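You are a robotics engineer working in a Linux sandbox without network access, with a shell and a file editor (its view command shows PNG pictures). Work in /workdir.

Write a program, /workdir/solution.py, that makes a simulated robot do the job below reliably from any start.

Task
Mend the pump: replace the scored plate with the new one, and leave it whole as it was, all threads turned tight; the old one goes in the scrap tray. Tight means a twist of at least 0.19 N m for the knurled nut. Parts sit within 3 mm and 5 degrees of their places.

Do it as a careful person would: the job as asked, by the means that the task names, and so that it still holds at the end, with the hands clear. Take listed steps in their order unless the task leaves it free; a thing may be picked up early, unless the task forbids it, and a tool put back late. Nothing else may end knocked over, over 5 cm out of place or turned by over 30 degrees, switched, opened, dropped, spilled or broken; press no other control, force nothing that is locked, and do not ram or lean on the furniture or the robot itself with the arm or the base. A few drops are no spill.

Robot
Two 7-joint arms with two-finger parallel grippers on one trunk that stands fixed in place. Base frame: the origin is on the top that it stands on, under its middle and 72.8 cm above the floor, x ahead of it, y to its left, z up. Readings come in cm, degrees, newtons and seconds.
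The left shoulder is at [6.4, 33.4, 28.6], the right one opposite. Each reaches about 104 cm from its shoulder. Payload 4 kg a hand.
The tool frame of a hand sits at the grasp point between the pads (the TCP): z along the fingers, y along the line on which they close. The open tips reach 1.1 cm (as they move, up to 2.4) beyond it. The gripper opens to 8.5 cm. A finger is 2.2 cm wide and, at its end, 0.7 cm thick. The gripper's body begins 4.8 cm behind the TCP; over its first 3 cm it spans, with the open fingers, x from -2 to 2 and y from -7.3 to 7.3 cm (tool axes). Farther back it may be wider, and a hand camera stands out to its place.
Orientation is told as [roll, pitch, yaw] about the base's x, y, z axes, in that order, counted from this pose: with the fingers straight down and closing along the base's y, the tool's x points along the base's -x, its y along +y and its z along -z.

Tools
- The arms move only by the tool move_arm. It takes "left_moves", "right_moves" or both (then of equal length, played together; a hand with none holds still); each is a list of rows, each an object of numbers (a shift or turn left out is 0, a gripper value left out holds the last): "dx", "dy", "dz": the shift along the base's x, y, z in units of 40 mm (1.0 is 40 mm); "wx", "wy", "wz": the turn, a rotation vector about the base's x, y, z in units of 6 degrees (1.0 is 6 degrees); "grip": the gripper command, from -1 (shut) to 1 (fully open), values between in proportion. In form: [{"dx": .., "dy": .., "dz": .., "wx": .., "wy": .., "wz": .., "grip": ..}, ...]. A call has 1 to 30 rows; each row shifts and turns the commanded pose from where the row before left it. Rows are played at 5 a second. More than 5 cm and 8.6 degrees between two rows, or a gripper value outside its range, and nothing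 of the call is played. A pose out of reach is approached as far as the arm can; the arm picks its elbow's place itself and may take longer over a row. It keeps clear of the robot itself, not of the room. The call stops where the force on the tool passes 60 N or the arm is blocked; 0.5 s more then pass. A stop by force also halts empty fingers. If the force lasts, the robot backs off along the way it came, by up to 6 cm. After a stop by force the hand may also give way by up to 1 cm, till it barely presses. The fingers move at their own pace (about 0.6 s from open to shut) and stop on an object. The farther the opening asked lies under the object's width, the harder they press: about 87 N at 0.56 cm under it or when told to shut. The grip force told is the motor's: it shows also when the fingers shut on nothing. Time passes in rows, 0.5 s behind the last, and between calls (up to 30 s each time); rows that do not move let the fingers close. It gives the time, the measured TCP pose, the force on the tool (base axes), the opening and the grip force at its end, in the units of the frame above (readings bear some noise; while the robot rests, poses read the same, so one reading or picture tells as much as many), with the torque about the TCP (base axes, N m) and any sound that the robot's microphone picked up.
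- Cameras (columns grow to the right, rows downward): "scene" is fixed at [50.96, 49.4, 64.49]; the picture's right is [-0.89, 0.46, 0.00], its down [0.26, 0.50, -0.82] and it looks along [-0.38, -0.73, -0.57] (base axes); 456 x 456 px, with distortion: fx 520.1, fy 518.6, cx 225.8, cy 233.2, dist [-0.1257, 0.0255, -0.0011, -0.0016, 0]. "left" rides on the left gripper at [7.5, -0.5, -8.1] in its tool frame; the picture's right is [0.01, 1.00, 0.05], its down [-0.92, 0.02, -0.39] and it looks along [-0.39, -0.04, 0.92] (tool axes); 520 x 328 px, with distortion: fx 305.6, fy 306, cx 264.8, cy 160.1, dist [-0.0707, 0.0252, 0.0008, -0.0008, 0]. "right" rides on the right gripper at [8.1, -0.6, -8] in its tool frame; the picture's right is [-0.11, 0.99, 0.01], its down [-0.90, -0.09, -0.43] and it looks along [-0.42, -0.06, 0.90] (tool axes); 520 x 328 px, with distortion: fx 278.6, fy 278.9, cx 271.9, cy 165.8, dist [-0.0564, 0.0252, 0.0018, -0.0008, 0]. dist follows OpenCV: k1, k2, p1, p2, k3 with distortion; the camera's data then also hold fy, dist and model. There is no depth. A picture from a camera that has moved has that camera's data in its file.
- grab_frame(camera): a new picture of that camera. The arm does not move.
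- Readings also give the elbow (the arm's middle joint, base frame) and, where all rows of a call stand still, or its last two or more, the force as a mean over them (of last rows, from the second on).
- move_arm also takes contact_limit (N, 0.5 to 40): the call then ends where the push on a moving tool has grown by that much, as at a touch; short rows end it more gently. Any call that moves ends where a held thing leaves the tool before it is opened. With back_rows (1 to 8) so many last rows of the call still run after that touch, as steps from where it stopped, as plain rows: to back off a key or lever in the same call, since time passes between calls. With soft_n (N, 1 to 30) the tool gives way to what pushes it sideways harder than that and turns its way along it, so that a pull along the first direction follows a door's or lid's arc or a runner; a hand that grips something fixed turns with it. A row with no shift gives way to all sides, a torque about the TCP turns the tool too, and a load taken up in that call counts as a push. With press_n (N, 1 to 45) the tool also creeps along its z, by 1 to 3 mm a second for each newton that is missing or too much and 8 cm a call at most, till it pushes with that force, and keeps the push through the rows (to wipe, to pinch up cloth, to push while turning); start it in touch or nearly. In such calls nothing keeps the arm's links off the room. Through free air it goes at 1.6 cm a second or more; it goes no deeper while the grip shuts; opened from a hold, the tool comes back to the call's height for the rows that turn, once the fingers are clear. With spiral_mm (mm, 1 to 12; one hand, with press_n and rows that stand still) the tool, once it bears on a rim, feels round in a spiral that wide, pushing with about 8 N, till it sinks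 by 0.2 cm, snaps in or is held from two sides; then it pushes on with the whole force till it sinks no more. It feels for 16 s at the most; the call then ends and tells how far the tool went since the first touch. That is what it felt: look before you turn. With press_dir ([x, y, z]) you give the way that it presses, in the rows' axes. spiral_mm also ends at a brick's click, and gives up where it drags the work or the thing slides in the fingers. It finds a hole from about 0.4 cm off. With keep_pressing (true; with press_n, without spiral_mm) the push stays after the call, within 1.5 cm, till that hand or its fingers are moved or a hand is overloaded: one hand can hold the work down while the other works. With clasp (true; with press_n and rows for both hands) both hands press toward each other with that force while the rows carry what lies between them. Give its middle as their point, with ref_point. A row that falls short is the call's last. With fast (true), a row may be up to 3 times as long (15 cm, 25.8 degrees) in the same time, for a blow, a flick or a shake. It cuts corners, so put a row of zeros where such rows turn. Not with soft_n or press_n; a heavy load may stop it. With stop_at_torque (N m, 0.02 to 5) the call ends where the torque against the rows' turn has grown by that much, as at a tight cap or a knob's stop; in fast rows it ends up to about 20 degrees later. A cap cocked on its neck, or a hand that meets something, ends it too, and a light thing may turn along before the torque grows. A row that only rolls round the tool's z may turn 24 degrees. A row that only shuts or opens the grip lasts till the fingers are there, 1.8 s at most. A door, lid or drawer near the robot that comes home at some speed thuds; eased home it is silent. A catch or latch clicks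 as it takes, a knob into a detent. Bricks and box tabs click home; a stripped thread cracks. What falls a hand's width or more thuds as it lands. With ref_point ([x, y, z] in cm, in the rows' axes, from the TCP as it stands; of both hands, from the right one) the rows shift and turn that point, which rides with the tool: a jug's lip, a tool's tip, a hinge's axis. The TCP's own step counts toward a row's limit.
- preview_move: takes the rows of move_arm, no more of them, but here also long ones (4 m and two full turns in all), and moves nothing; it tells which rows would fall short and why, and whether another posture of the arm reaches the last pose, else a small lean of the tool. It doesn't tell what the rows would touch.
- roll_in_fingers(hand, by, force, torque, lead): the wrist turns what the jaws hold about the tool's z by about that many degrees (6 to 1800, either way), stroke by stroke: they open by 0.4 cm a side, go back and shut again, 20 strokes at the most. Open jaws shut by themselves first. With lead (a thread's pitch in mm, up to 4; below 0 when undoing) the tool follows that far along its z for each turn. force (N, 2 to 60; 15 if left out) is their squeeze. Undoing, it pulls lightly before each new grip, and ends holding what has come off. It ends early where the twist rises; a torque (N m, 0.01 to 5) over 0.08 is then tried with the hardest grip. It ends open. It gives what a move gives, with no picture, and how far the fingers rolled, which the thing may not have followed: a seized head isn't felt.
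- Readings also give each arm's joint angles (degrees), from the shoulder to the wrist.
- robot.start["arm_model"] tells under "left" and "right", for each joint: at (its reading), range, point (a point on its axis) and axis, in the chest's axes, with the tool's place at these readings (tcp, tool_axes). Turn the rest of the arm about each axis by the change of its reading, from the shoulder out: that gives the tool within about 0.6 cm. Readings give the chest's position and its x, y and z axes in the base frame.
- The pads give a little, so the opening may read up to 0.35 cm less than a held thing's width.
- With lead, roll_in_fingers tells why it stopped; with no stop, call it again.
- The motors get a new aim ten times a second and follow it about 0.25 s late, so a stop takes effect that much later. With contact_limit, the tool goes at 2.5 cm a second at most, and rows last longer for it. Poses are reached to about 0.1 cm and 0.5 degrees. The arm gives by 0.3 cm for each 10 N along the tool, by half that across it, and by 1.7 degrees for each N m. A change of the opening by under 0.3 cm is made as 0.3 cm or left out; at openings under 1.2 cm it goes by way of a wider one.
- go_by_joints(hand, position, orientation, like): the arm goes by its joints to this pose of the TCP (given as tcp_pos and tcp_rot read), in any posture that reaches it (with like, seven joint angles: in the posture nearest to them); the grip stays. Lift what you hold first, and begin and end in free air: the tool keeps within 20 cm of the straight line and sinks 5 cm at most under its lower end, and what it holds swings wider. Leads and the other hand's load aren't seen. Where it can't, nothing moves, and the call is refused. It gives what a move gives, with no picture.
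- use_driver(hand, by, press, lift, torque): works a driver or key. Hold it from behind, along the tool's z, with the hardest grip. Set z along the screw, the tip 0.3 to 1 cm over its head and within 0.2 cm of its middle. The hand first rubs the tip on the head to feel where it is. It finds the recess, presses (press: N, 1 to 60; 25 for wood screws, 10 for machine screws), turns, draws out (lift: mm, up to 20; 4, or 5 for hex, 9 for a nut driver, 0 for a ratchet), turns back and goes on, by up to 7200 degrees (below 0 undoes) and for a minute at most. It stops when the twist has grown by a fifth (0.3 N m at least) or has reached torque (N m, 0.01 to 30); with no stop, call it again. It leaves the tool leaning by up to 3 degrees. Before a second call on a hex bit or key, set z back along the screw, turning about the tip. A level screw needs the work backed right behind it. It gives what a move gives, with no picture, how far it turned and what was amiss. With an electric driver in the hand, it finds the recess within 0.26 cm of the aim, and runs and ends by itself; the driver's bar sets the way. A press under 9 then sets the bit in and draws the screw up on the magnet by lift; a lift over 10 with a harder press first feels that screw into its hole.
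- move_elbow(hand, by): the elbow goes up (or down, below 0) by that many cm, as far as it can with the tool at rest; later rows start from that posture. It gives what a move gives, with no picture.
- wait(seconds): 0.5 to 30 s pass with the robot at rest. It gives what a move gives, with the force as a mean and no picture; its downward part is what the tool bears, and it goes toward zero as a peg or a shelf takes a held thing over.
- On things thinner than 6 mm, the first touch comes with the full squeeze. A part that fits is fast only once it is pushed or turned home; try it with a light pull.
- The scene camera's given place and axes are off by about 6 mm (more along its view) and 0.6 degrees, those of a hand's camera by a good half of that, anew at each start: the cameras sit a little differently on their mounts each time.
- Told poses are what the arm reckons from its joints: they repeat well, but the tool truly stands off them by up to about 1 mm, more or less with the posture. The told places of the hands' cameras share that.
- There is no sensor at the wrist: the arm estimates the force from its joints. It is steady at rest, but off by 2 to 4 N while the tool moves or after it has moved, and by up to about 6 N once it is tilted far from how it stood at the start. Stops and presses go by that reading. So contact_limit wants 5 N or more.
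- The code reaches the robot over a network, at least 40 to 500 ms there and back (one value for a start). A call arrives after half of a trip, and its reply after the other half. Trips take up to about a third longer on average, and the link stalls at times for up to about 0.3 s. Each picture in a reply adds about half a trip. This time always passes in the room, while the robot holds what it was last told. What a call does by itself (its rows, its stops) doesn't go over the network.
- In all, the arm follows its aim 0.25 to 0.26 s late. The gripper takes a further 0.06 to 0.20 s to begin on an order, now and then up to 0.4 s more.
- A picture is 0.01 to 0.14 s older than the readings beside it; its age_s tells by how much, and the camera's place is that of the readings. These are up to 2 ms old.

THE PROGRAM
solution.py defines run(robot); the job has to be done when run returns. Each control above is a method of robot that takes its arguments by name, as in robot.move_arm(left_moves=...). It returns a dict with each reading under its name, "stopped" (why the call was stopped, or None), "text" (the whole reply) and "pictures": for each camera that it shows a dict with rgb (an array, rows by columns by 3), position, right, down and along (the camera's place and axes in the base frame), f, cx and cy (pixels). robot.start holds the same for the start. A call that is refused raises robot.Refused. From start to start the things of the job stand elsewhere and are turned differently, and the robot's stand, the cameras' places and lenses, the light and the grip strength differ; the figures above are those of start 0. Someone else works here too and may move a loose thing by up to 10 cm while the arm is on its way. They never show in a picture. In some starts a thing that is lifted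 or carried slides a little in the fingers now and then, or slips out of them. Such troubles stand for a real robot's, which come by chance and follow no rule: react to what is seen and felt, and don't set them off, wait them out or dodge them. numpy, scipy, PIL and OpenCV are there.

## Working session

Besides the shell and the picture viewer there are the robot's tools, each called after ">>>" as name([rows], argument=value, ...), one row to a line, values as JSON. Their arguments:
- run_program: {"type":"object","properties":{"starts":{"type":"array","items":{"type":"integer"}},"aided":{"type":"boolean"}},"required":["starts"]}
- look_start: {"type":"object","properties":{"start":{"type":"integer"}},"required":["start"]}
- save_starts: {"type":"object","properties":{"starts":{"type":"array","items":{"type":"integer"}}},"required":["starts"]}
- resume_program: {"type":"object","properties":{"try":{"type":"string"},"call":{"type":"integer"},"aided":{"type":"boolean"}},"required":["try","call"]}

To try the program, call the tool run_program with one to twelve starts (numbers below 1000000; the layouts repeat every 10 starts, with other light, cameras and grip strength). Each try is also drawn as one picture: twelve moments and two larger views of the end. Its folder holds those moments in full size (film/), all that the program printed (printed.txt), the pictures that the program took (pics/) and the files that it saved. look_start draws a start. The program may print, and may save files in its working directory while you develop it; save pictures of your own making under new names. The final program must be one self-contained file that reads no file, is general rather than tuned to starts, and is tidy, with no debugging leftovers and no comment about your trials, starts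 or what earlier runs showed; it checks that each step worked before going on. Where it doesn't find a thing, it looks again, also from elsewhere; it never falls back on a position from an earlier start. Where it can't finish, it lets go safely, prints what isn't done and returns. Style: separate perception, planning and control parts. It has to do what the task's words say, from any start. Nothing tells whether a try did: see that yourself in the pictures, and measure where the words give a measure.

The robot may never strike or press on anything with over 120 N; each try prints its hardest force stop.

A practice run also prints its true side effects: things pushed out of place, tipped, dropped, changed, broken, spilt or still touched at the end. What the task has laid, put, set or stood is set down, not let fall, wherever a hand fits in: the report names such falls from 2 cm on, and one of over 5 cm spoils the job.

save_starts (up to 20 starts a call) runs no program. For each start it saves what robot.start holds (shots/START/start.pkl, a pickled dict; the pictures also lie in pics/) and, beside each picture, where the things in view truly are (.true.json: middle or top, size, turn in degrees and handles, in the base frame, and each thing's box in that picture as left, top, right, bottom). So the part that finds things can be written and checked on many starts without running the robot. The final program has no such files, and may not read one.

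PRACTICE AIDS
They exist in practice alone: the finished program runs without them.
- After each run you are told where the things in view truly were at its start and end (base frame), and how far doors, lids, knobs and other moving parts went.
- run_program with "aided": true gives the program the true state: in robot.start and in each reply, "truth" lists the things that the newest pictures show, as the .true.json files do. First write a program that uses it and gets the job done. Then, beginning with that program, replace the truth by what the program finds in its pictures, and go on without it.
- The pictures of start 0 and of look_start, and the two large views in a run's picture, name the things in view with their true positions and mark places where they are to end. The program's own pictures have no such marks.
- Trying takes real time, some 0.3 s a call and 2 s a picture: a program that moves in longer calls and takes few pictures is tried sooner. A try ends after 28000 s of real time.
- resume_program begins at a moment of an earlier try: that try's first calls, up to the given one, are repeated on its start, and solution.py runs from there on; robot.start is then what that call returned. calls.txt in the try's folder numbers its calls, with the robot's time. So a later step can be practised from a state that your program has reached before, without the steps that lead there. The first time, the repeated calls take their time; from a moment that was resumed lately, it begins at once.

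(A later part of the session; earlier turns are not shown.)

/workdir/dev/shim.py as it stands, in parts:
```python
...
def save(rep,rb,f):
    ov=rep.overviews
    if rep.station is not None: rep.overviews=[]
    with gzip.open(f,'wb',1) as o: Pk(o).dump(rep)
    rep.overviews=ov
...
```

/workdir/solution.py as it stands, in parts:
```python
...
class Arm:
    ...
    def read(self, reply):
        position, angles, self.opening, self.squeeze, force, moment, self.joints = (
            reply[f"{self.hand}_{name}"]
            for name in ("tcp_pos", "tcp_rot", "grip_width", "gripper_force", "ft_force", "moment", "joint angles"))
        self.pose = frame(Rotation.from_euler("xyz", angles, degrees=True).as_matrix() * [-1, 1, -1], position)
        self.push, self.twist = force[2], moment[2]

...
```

>>> run_program(starts=[520,521,522,523,524,525,526,527,528,529,530,531])

```text
start 520: the program ran to its end; ended at 2170 s after 1280 calls; force stops 0; side effects: none; picture: runs/039_start520/film.png
truly, at the start (base frame, cm): new plate middle [12.1, 4.6, 1.0], turned 94.0 degrees; gear case middle [20.1, -22.9, 4.2], turned 94.0 degrees; idler gear middle [20.0, -21.4, 5.1], turned 112.0 degrees; pump cover middle [20.1, -22.9, 6.2], turned 94.0 degrees; shaft coupling middle [20.2, -24.3, 8.4], turned 94.0 degrees; knurled nut middle [20.5, -28.8, 7.7], turned 158.0 degrees; knurled nut middle [19.7, -16.9, 7.7], turned -59.0 degrees; scrap tray top [3.7, -57.5, -0.5], turned 59.0 degrees
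truly, at the end (base frame, cm): gear case middle [20.1, -23.0, 4.2], turned 94.0 degrees; drive gear middle [20.2, -24.4, 6.3], turned 94.0 degrees; idler gear middle [20.0, -21.5, 5.1], turned 112.0 degrees; seal plate middle [20.1, -22.9, 5.3], turned 94.0 degrees; pump cover middle [20.1, -23.0, 6.2], turned 94.0 degrees; shaft coupling middle [20.3, -24.4, 8.4], turned 93.0 degrees; knurled nut middle [20.5, -28.9, 7.6], turned -25.0 degrees; knurled nut middle [19.7, -17.0, 7.6], turned 174.0 degrees; scored plate middle [3.7, -57.5, -0.1], turned -121.0 degrees; scrap tray top [3.7, -57.5, -0.5], turned 59.0 degrees
Trying anew, as the gear case has moved.
The second nut is tight: it bore 0.61 N m.
Trying anew, as the first nut has moved.
The first nut is tight: it bore 0.50 N m.
The pump is mended.

start 521: the program ran to its end; ended at 1814 s after 1140 calls; force stops 0; side effects: none; picture: runs/039_start521/film.png
truly, at the start (base frame, cm): new plate middle [9.8, 15.9, 0.5], turned 101.0 degrees; gear case middle [21.8, -10.3, 4.0], turned 102.0 degrees; seal plate middle [21.8, -10.3, 5.1], turned 102.0 degrees; pump cover middle [21.8, -10.3, 5.9], turned 102.0 degrees; shaft coupling middle [22.1, -11.7, 8.0], turned 102.0 degrees; knurled nut middle [23.0, -15.8, 7.4], turned -57.0 degrees; knurled nut middle [20.6, -4.8, 7.4], turned 8.0 degrees; scored plate middle [21.8, -10.3, 2.9], turned 102.0 degrees; scrap tray top [22.1, -34.8, -0.4], turned 90.0 degrees; scrap tray middle [22.1, -34.8, 1.0], turned 90.0 degrees; pump base middle [21.8, -10.3, 3.5], turned 102.0 degrees
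truly, at the end (base frame, cm): new plate middle [21.7, -10.3, 2.9], turned 102.0 degrees; gear case middle [21.7, -10.3, 4.0], turned 102.0 degrees; drive gear middle [22.1, -11.7, 6.0], turned 103.0 degrees; idler gear middle [21.5, -8.9, 4.8], turned 120.0 degrees; seal plate middle [21.7, -10.3, 5.1], turned 102.0 degrees; pump cover middle [21.8, -10.3, 5.9], turned 102.0 degrees; shaft coupling middle [22.1, -11.7, 8.0], turned 101.0 degrees; knurled nut middle [23.0, -15.8, 7.2], turned -175.0 degrees; knurled nut middle [20.6, -4.8, 7.2], turned -2.0 degrees; scored plate middle [21.9, -34.9, 0.0], turned 90.0 degrees; scrap tray top [22.1, -34.8, -0.4], turned 90.0 degrees
Trying anew, as the new plate has moved.
The second nut is tight: it bore 0.57 N m.
The first nut is tight: it bore 0.62 N m.
The pump is mended.

start 522: the program ran to its end; ended at 2190 s after 1470 calls; force stops 0; side effects: none; picture: runs/039_start522/film.png
truly, at the start (base frame, cm): new plate middle [39.8, -49.7, 0.9], turned -53.0 degrees; gear case middle [18.0, -31.3, 4.1], turned -52.0 degrees; seal plate middle [18.0, -31.3, 5.1], turned -52.0 degrees; pump cover middle [18.0, -31.3, 6.0], turned -52.0 degrees; shaft coupling middle [17.2, -30.2, 8.1], turned -52.0 degrees; knurled nut middle [14.6, -26.9, 7.3], turned -52.0 degrees; knurled nut middle [21.4, -35.7, 7.4], turned 108.0 degrees; scored plate middle [18.0, -31.3, 3.1], turned -52.0 degrees; scrap tray top [14.6, 4.2, -0.2], turned -48.0 degrees; pump leaflet middle [50.2, -18.2, 12.4], turned -60.0 degrees; plate rest middle [36.6, -42.8, 0.2], turned -102.0 degrees
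truly, at the end (base frame, cm): new plate middle [18.1, -31.4, 3.1], turned -52.0 degrees; gear case middle [18.1, -31.3, 4.1], turned -52.0 degrees; drive gear middle [17.2, -30.3, 6.1], turned -52.0 degrees; idler gear middle [18.9, -32.4, 4.9], turned -36.0 degrees; seal plate middle [18.1, -31.4, 5.1], turned -52.0 degrees; pump cover middle [18.1, -31.3, 6.0], turned -52.0 degrees; shaft coupling middle [17.2, -30.3, 8.0], turned -52.0 degrees; knurled nut middle [14.7, -27.0, 7.3], turned 122.0 degrees; knurled nut middle [21.5, -35.7, 7.3], turned 74.0 degrees; scored plate middle [15.3, 3.3, 0.2], turned -47.0 degrees; scrap tray top [14.6, 4.2, -0.2], turned -48.0 degrees
The second nut is tight: it bore 0.43 N m.
Trying anew, as the first nut doesn't get tight.
The first nut is tight: it bore 0.31 N m.
The pump is mended.

start 523: the program ran to its end; ended at 2041 s after 1457 calls; force stops 0; side effects: none; picture: runs/039_start523/film.png
truly, at the start (base frame, cm): new plate middle [5.3, 12.8, 0.3], turned -142.0 degrees; gear case middle [22.5, 35.7, 4.5], turned -139.0 degrees; seal plate middle [22.5, 35.7, 5.5], turned -139.0 degrees; pump cover middle [22.5, 35.7, 6.4], turned -139.0 degrees; shaft coupling middle [23.6, 36.6, 8.5], turned -139.0 degrees; knurled nut middle [26.8, 39.4, 7.7], turned -139.0 degrees; knurled nut middle [18.2, 32.0, 7.8], turned 84.0 degrees; scored plate middle [22.5, 35.7, 3.4], turned -139.0 degrees; scrap tray top [43.4, 62.0, 0.1], turned -110.0 degrees; pump leaflet middle [46.0, 16.5, 13.9], turned -148.0 degrees; scrap tray middle [43.4, 62.0, 1.4], turned -110.0 degrees; pump base middle [22.5, 35.7, 4.0], turned -139.0 degrees
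truly, at the end (base frame, cm): new plate middle [22.6, 35.7, 3.4], turned -139.0 degrees; gear case middle [22.6, 35.6, 4.5], turned -139.0 degrees; idler gear middle [21.5, 34.7, 5.3], turned -121.0 degrees; seal plate middle [22.7, 35.7, 5.5], turned -139.0 degrees; pump cover middle [22.6, 35.7, 6.4], turned -139.0 degrees; shaft coupling middle [23.6, 36.5, 8.5], turned -140.0 degrees; knurled nut middle [26.9, 39.4, 7.7], turned -131.0 degrees; knurled nut middle [18.3, 31.9, 7.7], turned -156.0 degrees; scored plate middle [43.4, 62.0, 0.4], turned -110.0 degrees; scrap tray top [43.4, 62.0, 0.1], turned -110.0 degrees; pump leaflet middle [46.0, 16.5, 13.9], turned -148.0 degrees
Trying anew, as the second nut doesn't get tight.
The second nut is tight: it bore 0.42 N m.
The first nut is tight: it bore 0.40 N m.
The pump is mended.

start 524: the program ran to its end; ended at 2485 s after 1351 calls; force stops 0; side effects: none; picture: runs/039_start524/film.png
truly, at the start (base frame, cm): new plate middle [7.1, 12.2, 0.9], turned 101.0 degrees; gear case middle [18.8, -13.9, 4.4], turned 102.0 degrees; idler gear middle [18.5, -12.5, 5.2], turned 120.0 degrees; pump cover middle [18.8, -13.9, 6.3], turned 102.0 degrees; shaft coupling middle [19.1, -15.4, 8.5], turned 102.0 degrees; knurled nut middle [20.0, -19.6, 7.7], turned -137.0 degrees; knurled nut middle [17.6, -8.3, 7.8], turned 52.0 degrees; scrap tray top [22.3, -39.4, -0.1], turned 109.0 degrees; scrap tray middle [22.3, -39.4, 1.2], turned 109.0 degrees
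truly, at the end (base frame, cm): new plate middle [19.0, -13.9, 3.3], turned 102.0 degrees; gear case middle [19.0, -14.0, 4.4], turned 102.0 degrees; drive gear middle [19.3, -15.4, 6.4], turned 102.0 degrees; idler gear middle [18.7, -12.5, 5.2], turned 120.0 degrees; pump cover middle [18.9, -13.9, 6.3], turned 101.0 degrees; shaft coupling middle [19.3, -15.4, 8.5], turned 101.0 degrees; knurled nut middle [20.1, -19.6, 7.6], turned -91.0 degrees; knurled nut middle [17.8, -8.3, 7.6], turned -147.0 degrees; scored plate middle [21.8, -38.6, 0.2], turned 109.0 degrees; scrap tray top [22.3, -39.5, -0.1], turned 109.0 degrees
Trying anew, as the arm has no way to where it is needed.
Trying anew, as row 7 steps farther than a row can; nothing moved.
The second nut is tight: it bore 0.54 N m.
The first nut is tight: it bore 0.43 N m.
The pump is mended.

start 525: the program ran to its end; ended at 2148 s after 1326 calls; force stops 0; side effects: none; picture: runs/039_start525/film.png
truly, at the start (base frame, cm): new plate middle [7.3, 16.0, 1.4], turned 85.0 degrees; gear case middle [10.9, -12.4, 4.4], turned 85.0 degrees; seal plate middle [10.9, -12.4, 5.4], turned 85.0 degrees; pump cover middle [10.9, -12.4, 6.2], turned 85.0 degrees; shaft coupling middle [10.8, -13.8, 8.3], turned 85.0 degrees; knurled nut middle [10.5, -18.0, 7.7], turned -93.0 degrees; knurled nut middle [11.4, -6.8, 7.5], turned 85.0 degrees; scored plate middle [10.9, -12.4, 3.3], turned 85.0 degrees; scrap tray top [20.9, -40.1, 0.0], turned 86.0 degrees; scrap tray middle [20.9, -40.1, 1.3], turned 86.0 degrees
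truly, at the end (base frame, cm): new plate middle [10.9, -12.4, 3.3], turned 86.0 degrees; gear case middle [10.9, -12.4, 4.4], turned 86.0 degrees; drive gear middle [10.8, -13.8, 6.3], turned 86.0 degrees; idler gear middle [11.0, -11.0, 5.2], turned 103.0 degrees; seal plate middle [10.9, -12.3, 5.4], turned 85.0 degrees; pump cover middle [10.9, -12.4, 6.2], turned 86.0 degrees; shaft coupling middle [10.8, -13.7, 8.3], turned 85.0 degrees; knurled nut middle [10.5, -18.0, 7.5], turned -53.0 degrees; knurled nut middle [11.3, -6.8, 7.5], turned 159.0 degrees; scored plate middle [20.9, -39.2, 0.3], turned 86.0 degrees; scrap tray top [20.9, -40.1, 0.0], turned 86.0 degrees
The second nut is tight: it bore 0.43 N m.
The first nut is tight: it bore 0.70 N m.
The pump is mended.

start 526: the program ran to its end; ended at 2888 s after 1885 calls; force stops 0; side effects: none; picture: runs/039_start526/film.png
truly, at the start (base frame, cm): new plate middle [20.3, -44.6, 1.7], turned -81.0 degrees; gear case middle [11.2, -17.5, 4.8], turned -83.0 degrees; seal plate middle [11.2, -17.5, 5.9], turned -83.0 degrees; pump cover middle [11.2, -17.5, 6.7], turned -83.0 degrees; shaft coupling middle [11.1, -16.1, 8.9], turned -83.0 degrees; knurled nut middle [10.6, -11.8, 8.1], turned -83.0 degrees; knurled nut middle [11.9, -23.2, 8.2], turned 125.0 degrees; scored plate middle [11.2, -17.5, 3.7], turned -83.0 degrees; scrap tray top [17.1, 8.7, 0.3], turned -103.0 degrees; pump leaflet middle [47.5, -25.4, 13.9], turned -85.0 degrees; plate rest middle [19.4, -47.8, 0.8], turned -140.0 degrees
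truly, at the end (base frame, cm): new plate middle [11.3, -17.5, 3.7], turned -83.0 degrees; gear case middle [11.3, -17.5, 4.8], turned -83.0 degrees; drive gear middle [11.1, -16.0, 6.8], turned -83.0 degrees; idler gear middle [11.4, -18.9, 5.6], turned -66.0 degrees; seal plate middle [11.3, -17.5, 5.9], turned -83.0 degrees; pump cover middle [11.3, -17.5, 6.7], turned -83.0 degrees; shaft coupling middle [11.1, -16.0, 8.9], turned -84.0 degrees; knurled nut middle [10.6, -11.8, 8.0], turned -165.0 degrees; knurled nut middle [11.9, -23.2, 8.0], turned -19.0 degrees; scored plate middle [16.9, 7.7, 0.7], turned -104.0 degrees; scrap tray top [17.1, 8.7, 0.3], turned -103.0 degrees
Trying anew, as the new plate has moved.
Trying anew, as the second nut doesn't get tight.
Trying anew, as the second nut doesn't get tight.
The second nut is tight: it bore 0.39 N m.
Trying anew, as the first nut doesn't get tight.
Trying anew, as the first nut doesn't get tight.
The first nut is tight: it bore 0.34 N m.
The pump is mended.

start 527: the program ran to its end; ended at 2042 s after 1270 calls; force stops 0; side effects: none; picture: runs/039_start527/film.png
truly, at the start (base frame, cm): new plate middle [12.8, 11.4, 1.5], turned 81.0 degrees; gear case middle [14.9, -17.1, 4.9], turned 82.0 degrees; seal plate middle [14.9, -17.1, 5.9], turned 82.0 degrees; pump cover middle [14.9, -17.1, 6.8], turned 82.0 degrees; shaft coupling middle [14.7, -18.6, 9.1], turned 82.0 degrees; knurled nut middle [14.1, -23.0, 8.5], turned 178.0 degrees; knurled nut middle [15.7, -11.3, 8.3], turned -108.0 degrees; scored plate middle [14.9, -17.1, 3.7], turned 82.0 degrees; scrap tray top [25.4, -47.1, 0.2], turned 96.0 degrees; scrap tray middle [25.4, -47.1, 1.6], turned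 96.0 degrees; pump base middle [14.9, -17.1, 4.3], turned 82.0 degrees
truly, at the end (base frame, cm): new plate middle [14.8, -17.3, 3.7], turned 82.0 degrees; gear case middle [14.8, -17.2, 4.9], turned 82.0 degrees; drive gear middle [14.6, -18.7, 6.9], turned 82.0 degrees; idler gear middle [15.0, -15.7, 5.7], turned 100.0 degrees; seal plate middle [14.8, -17.2, 5.9], turned 82.0 degrees; pump cover middle [14.8, -17.2, 6.8], turned 82.0 degrees; shaft coupling middle [14.6, -18.7, 9.1], turned 82.0 degrees; knurled nut middle [14.0, -23.1, 8.2], turned -130.0 degrees; knurled nut middle [15.6, -11.3, 8.2], turned -73.0 degrees; scored plate middle [25.4, -48.1, 0.6], turned -84.0 degrees; scrap tray top [25.4, -47.1, 0.2], turned 96.0 degrees
Trying anew, as the new plate doesn't go into its seat.
The second nut is tight: it bore 0.43 N m.
The first nut is tight: it bore 0.37 N m.
The pump is mended.

start 528: the program ran to its end; ended at 1942 s after 1259 calls; force stops 0; side effects: none; picture: runs/039_start528/film.png
truly, at the start (base frame, cm): new plate middle [10.7, 3.8, 0.0], turned 99.0 degrees; gear case middle [21.5, -22.6, 4.4], turned 100.0 degrees; pump cover middle [21.5, -22.6, 6.4], turned 100.0 degrees; shaft coupling middle [21.8, -24.1, 8.6], turned 100.0 degrees; knurled nut middle [22.6, -28.4, 7.9], turned 70.0 degrees; knurled nut middle [20.5, -16.8, 8.0], turned 102.0 degrees; scrap tray middle [18.8, -56.5, 1.3], turned 83.0 degrees; pump base middle [21.5, -22.6, 3.9], turned 100.0 degrees
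truly, at the end (base frame, cm): new plate middle [21.5, -22.5, 3.3], turned 100.0 degrees; gear case middle [21.5, -22.5, 4.4], turned 100.0 degrees; drive gear middle [21.7, -23.9, 6.5], turned 100.0 degrees; idler gear middle [21.2, -21.0, 5.3], turned 118.0 degrees; seal plate middle [21.5, -22.5, 5.5], turned 100.0 degrees; pump cover middle [21.5, -22.5, 6.4], turned 100.0 degrees; shaft coupling middle [21.8, -23.9, 8.6], turned 100.0 degrees; knurled nut middle [22.5, -28.3, 7.8], turned -48.0 degrees; knurled nut middle [20.5, -16.7, 7.8], turned -141.0 degrees; scored plate middle [18.7, -56.5, 0.2], turned -97.0 degrees
The second nut is tight: it bore 0.45 N m.
The first nut is tight: it bore 0.43 N m.
The pump is mended.

start 529: the program ran to its end; ended at 2380 s after 1252 calls; force stops 0; side effects: none; picture: runs/039_start529/film.png
truly, at the start (base frame, cm): new plate middle [18.4, -22.7, 0.7], turned -95.0 degrees; gear case middle [14.2, 5.7, 3.9], turned -94.0 degrees; idler gear middle [14.1, 4.3, 4.7], turned -76.0 degrees; seal plate middle [14.2, 5.7, 4.9], turned -94.0 degrees; pump cover middle [14.2, 5.7, 5.7], turned -94.0 degrees; shaft coupling middle [14.3, 7.1, 7.8], turned -94.0 degrees; knurled nut middle [14.6, 11.3, 7.3], turned -163.0 degrees; knurled nut middle [13.9, 0.1, 7.1], turned 105.0 degrees; scored plate middle [14.2, 5.7, 2.8], turned -94.0 degrees; scrap tray top [24.6, 28.8, -0.5], turned -69.0 degrees; pump leaflet middle [44.0, -9.0, 11.8], turned -107.0 degrees; scrap tray middle [24.6, 28.8, 0.9], turned -69.0 degrees; plate rest middle [17.4, -19.6, -0.2], turned -126.0 degrees; pump base middle [14.2, 5.7, 3.4], turned -94.0 degrees
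truly, at the end (base frame, cm): new plate middle [14.2, 5.7, 2.8], turned -94.0 degrees; gear case middle [14.2, 5.6, 3.9], turned -94.0 degrees; drive gear middle [14.3, 7.0, 5.8], turned -94.0 degrees; idler gear middle [14.1, 4.3, 4.7], turned -78.0 degrees; seal plate middle [14.2, 5.6, 4.9], turned -94.0 degrees; pump cover middle [14.2, 5.6, 5.7], turned -94.0 degrees; shaft coupling middle [14.3, 7.0, 7.8], turned -94.0 degrees; knurled nut middle [14.6, 11.2, 7.0], turned 128.0 degrees; knurled nut middle [13.8, 0.1, 7.0], turned 70.0 degrees; scored plate middle [24.6, 28.9, -0.1], turned -69.0 degrees; scrap tray top [24.6, 28.8, -0.5], turned -69.0 degrees; pump leaflet middle [44.0, -9.0, 11.8], turned -107.0 degrees
Trying anew, as the fingers didn't get round the drive gear.
The second nut is tight: it bore 0.62 N m.
The first nut is tight: it bore 0.92 N m.
Trying anew, as the coupling isn't where it was.
The pump is mended.

start 530: the program ran to its end; ended at 2169 s after 1299 calls; force stops 0; side effects: none; picture: runs/039_start530/film.png
truly, at the start (base frame, cm): new plate middle [12.1, 4.7, 1.0], turned 94.0 degrees; gear case middle [20.1, -22.8, 4.2], turned 94.0 degrees; seal plate middle [20.1, -22.8, 5.3], turned 94.0 degrees; pump cover middle [20.1, -22.8, 6.2], turned 94.0 degrees; shaft coupling middle [20.2, -24.3, 8.4], turned 94.0 degrees; knurled nut middle [20.5, -28.8, 7.7], turned 158.0 degrees; knurled nut middle [19.7, -16.9, 7.7], turned -59.0 degrees; scored plate middle [20.1, -22.8, 3.1], turned 94.0 degrees; scrap tray top [3.8, -57.4, -0.5], turned 59.0 degrees
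truly, at the end (base frame, cm): new plate middle [20.2, -22.8, 3.1], turned 94.0 degrees; gear case middle [20.1, -22.7, 4.2], turned 94.0 degrees; drive gear middle [20.2, -24.2, 6.3], turned 94.0 degrees; idler gear middle [20.0, -21.3, 5.1], turned 112.0 degrees; seal plate middle [20.1, -22.8, 5.3], turned 94.0 degrees; pump cover middle [20.1, -22.8, 6.2], turned 94.0 degrees; shaft coupling middle [20.2, -24.2, 8.4], turned 94.0 degrees; knurled nut middle [20.5, -28.7, 7.6], turned 43.0 degrees; knurled nut middle [19.7, -16.8, 7.6], turned -94.0 degrees; scored plate middle [3.8, -57.4, -0.1], turned -122.0 degrees; scrap tray top [3.8, -57.4, -0.5], turned 59.0 degrees
The second nut is tight: it bore 0.60 N m.
The first nut is tight: it bore 0.61 N m.
The pump is mended.

start 531: the program ran to its end; ended at 2201 s after 1184 calls; force stops 0; side effects: none; picture: runs/039_start531/film.png
truly, at the start (base frame, cm): new plate middle [9.9, 15.8, 0.5], turned 101.0 degrees; gear case middle [21.8, -10.3, 4.0], turned 102.0 degrees; idler gear middle [21.5, -8.9, 4.8], turned 120.0 degrees; seal plate middle [21.8, -10.3, 5.1], turned 102.0 degrees; pump cover middle [21.8, -10.3, 5.9], turned 102.0 degrees; shaft coupling middle [22.1, -11.7, 8.0], turned 102.0 degrees; knurled nut middle [23.0, -15.8, 7.4], turned -57.0 degrees; knurled nut middle [20.6, -4.8, 7.4], turned 8.0 degrees; scored plate middle [21.8, -10.3, 2.9], turned 102.0 degrees; scrap tray top [22.1, -34.8, -0.4], turned 90.0 degrees; scrap tray middle [22.1, -34.8, 1.0], turned 90.0 degrees; pump base middle [21.8, -10.3, 3.5], turned 102.0 degrees
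truly, at the end (base frame, cm): gear case middle [21.8, -10.2, 4.0], turned 102.0 degrees; drive gear middle [22.1, -11.6, 6.0], turned 102.0 degrees; idler gear middle [21.5, -8.8, 4.8], turned 120.0 degrees; seal plate middle [21.8, -10.2, 5.0], turned 102.0 degrees; pump cover middle [21.7, -10.3, 5.9], turned 102.0 degrees; shaft coupling middle [22.0, -11.5, 8.0], turned 102.0 degrees; knurled nut middle [23.0, -15.7, 7.2], turned -60.0 degrees; knurled nut middle [20.6, -4.7, 7.2], turned -179.0 degrees; scored plate middle [22.1, -34.9, 0.0], turned 90.0 degrees; scrap tray top [22.1, -34.7, -0.4], turned 90.0 degrees
Trying anew, as a part slipped out of the fingers.
The second nut is tight: it bore 0.43 N m.
The first nut is tight: it bore 0.54 N m.
The pump is mended.
```

```bash
cd /workdir; cmp solution.py /tmp/solution_039.py && echo same; ls runs/039_start520/film; grep -n -i refus runs/039_start524/calls.txt | head; python - <<'EOF'
from PIL import Image, ImageDraw
import glob
ims=[]
for s in range(520,532):
    f=sorted(glob.glob(f'runs/039_start{s}/pics/*.png'),key=lambda a:int(a.split('/')[-1].split('_')[0]))[-1]
    im=Image.open(f).convert('RGB'); ImageDraw.Draw(im).text((5,5),str(s),fill='yellow'); ims.append(im)
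W,H=ims[0].size
M=Image.new('RGB',(W*3,H*4))
for k,im in enumerate(ims): M.paste(im,(k%3*W,k//3*H))
M.save('dev/a.png')
print(Image.open('runs/039_start520/film.png').size)
EOF
```

```text
same
00_0s.png
01_59s.png
02_120s.png
03_195s.png
04_312s.png
05_486s.png
06_794s.png
07_977s.png
08_1202s.png
09_1482s.png
10_1831s.png
11_2170s.png
(1280, 1000)
```

View /workdir/dev/a.png

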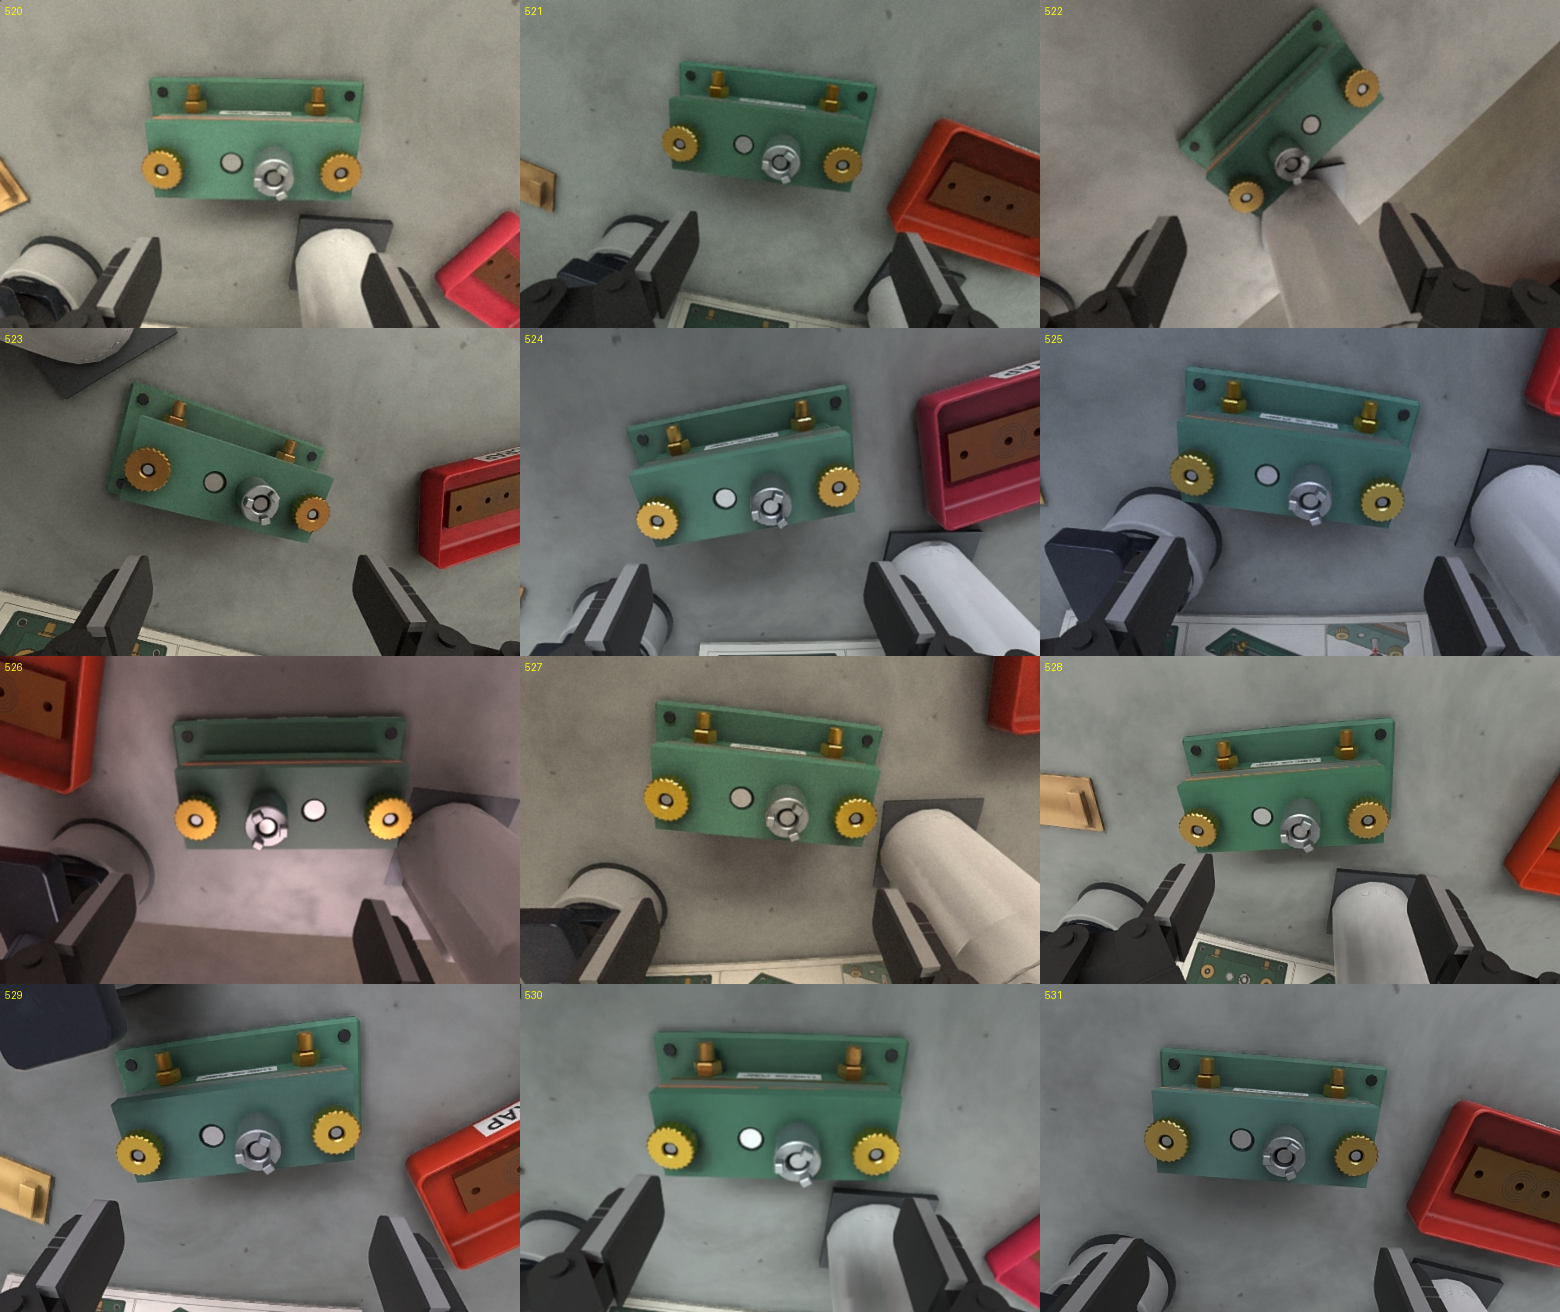

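View /workdir/runs/039_start520/film.png

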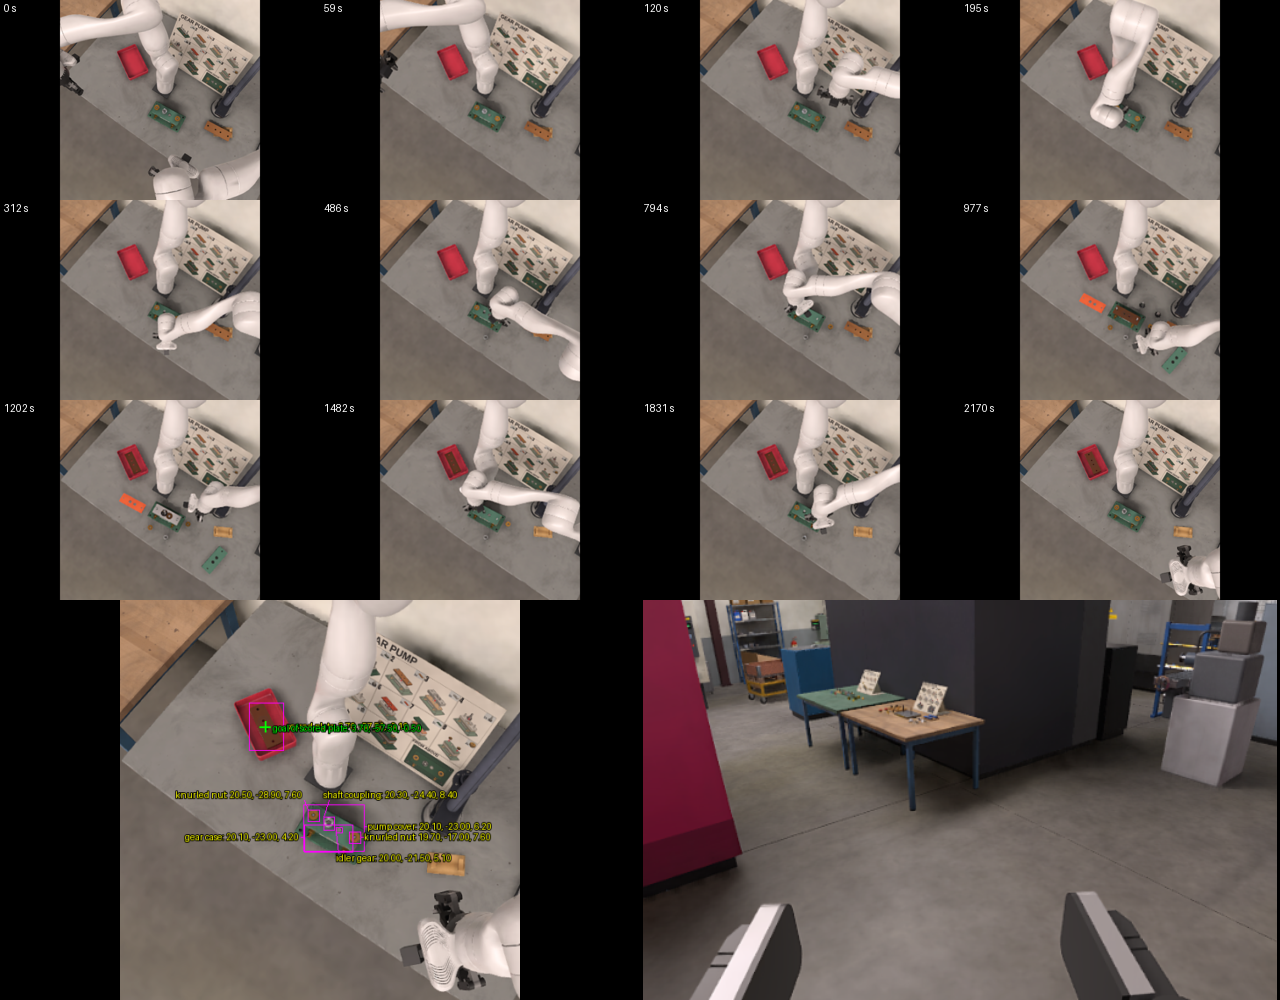

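```bash
cd /workdir; cmp solution.py runs/039_start531/solution.py && echo "solution.py is the one that was run"; python -c "import ast;ast.parse(open('solution.py').read())"; grep -nE "^(import|from) " solution.py; grep -nE "open\(|pickle|truth|shim|/workdir|/tmp|TODO|debug" solution.py; grep -n "print(" solution.py; cat runs/039_start5*/printed.txt | grep Trying | sort | uniq -c; grep -lE Trying runs/039_start5*/printed.txt | wc -l
```

```text
solution.py is the one that was run
7:import contextlib
8:import copy
9:import itertools
10:from dataclasses import dataclass, replace
11:from functools import cached_property
13:import cv2
14:import numpy as np
15:from scipy import ndimage
16:from scipy.optimize import least_squares
17:from scipy.spatial.transform import Rotation
2237:                print(f"Trying anew, as {trouble}.")
2625:        print(f"The {nut.name} is tight: it bore {twists[-1]:.2f} N m.")
2764:            print(f"Stopped, as {trouble}. Not done: " + "; ".join(words for words, *_ in steps[done:]) + ".")
2766:    print("The pump is mended.")
      1 Trying anew, as a part slipped out of the fingers.
      1 Trying anew, as row 7 steps farther than a row can; nothing moved.
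      1 Trying anew, as the arm has no way to where it is needed.
      1 Trying anew, as the coupling isn't where it was.
      1 Trying anew, as the fingers didn't get round the drive gear.
      3 Trying anew, as the first nut doesn't get tight.
      1 Trying anew, as the first nut has moved.
      1 Trying anew, as the gear case has moved.
      1 Trying anew, as the new plate doesn't go into its seat.
      2 Trying anew, as the new plate has moved.
      3 Trying anew, as the second nut doesn't get tight.
9
```

View /workdir/runs/039_start531/film.png

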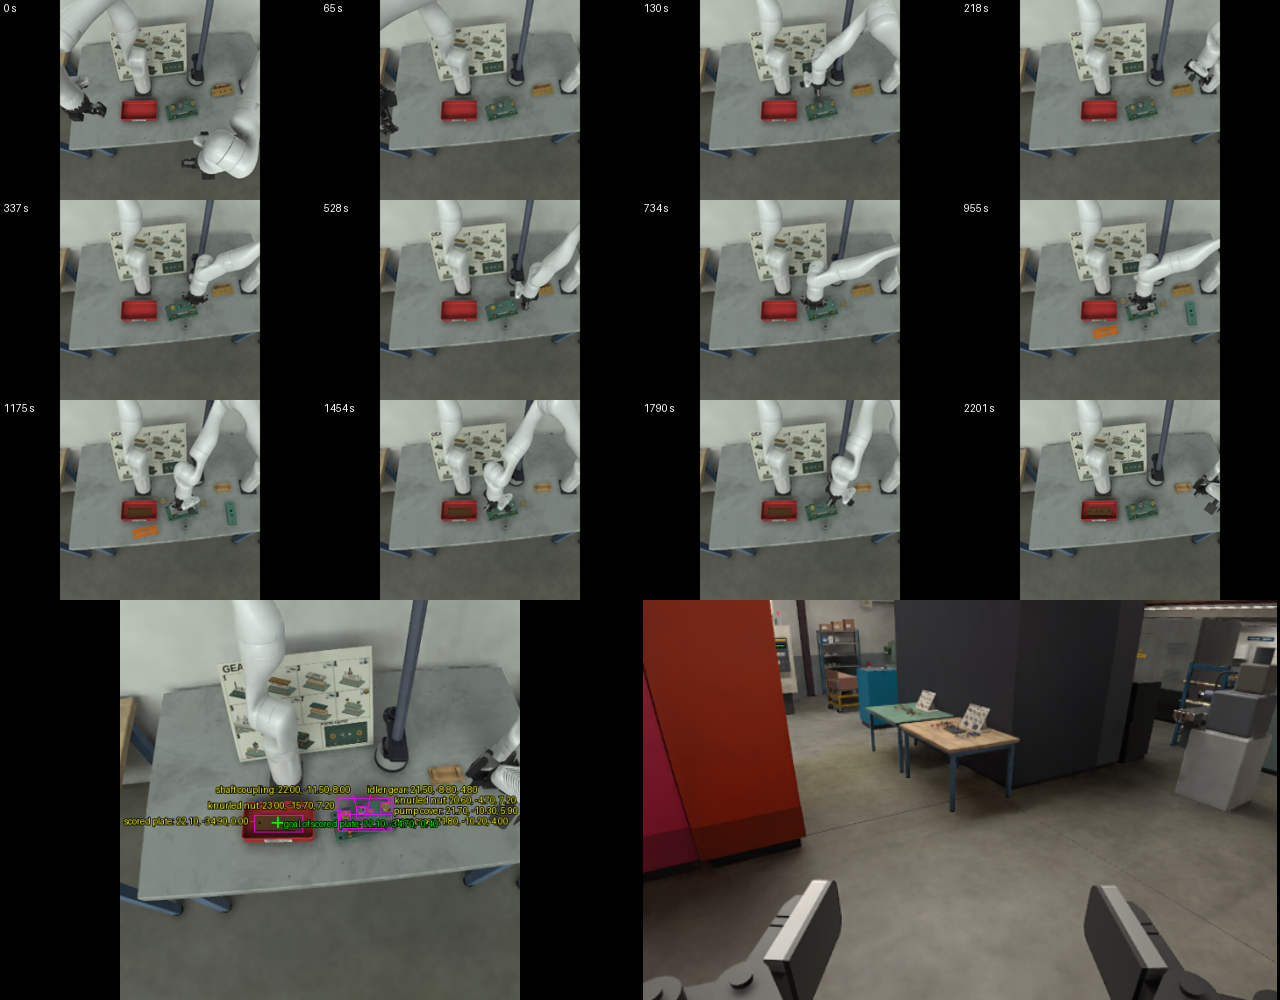

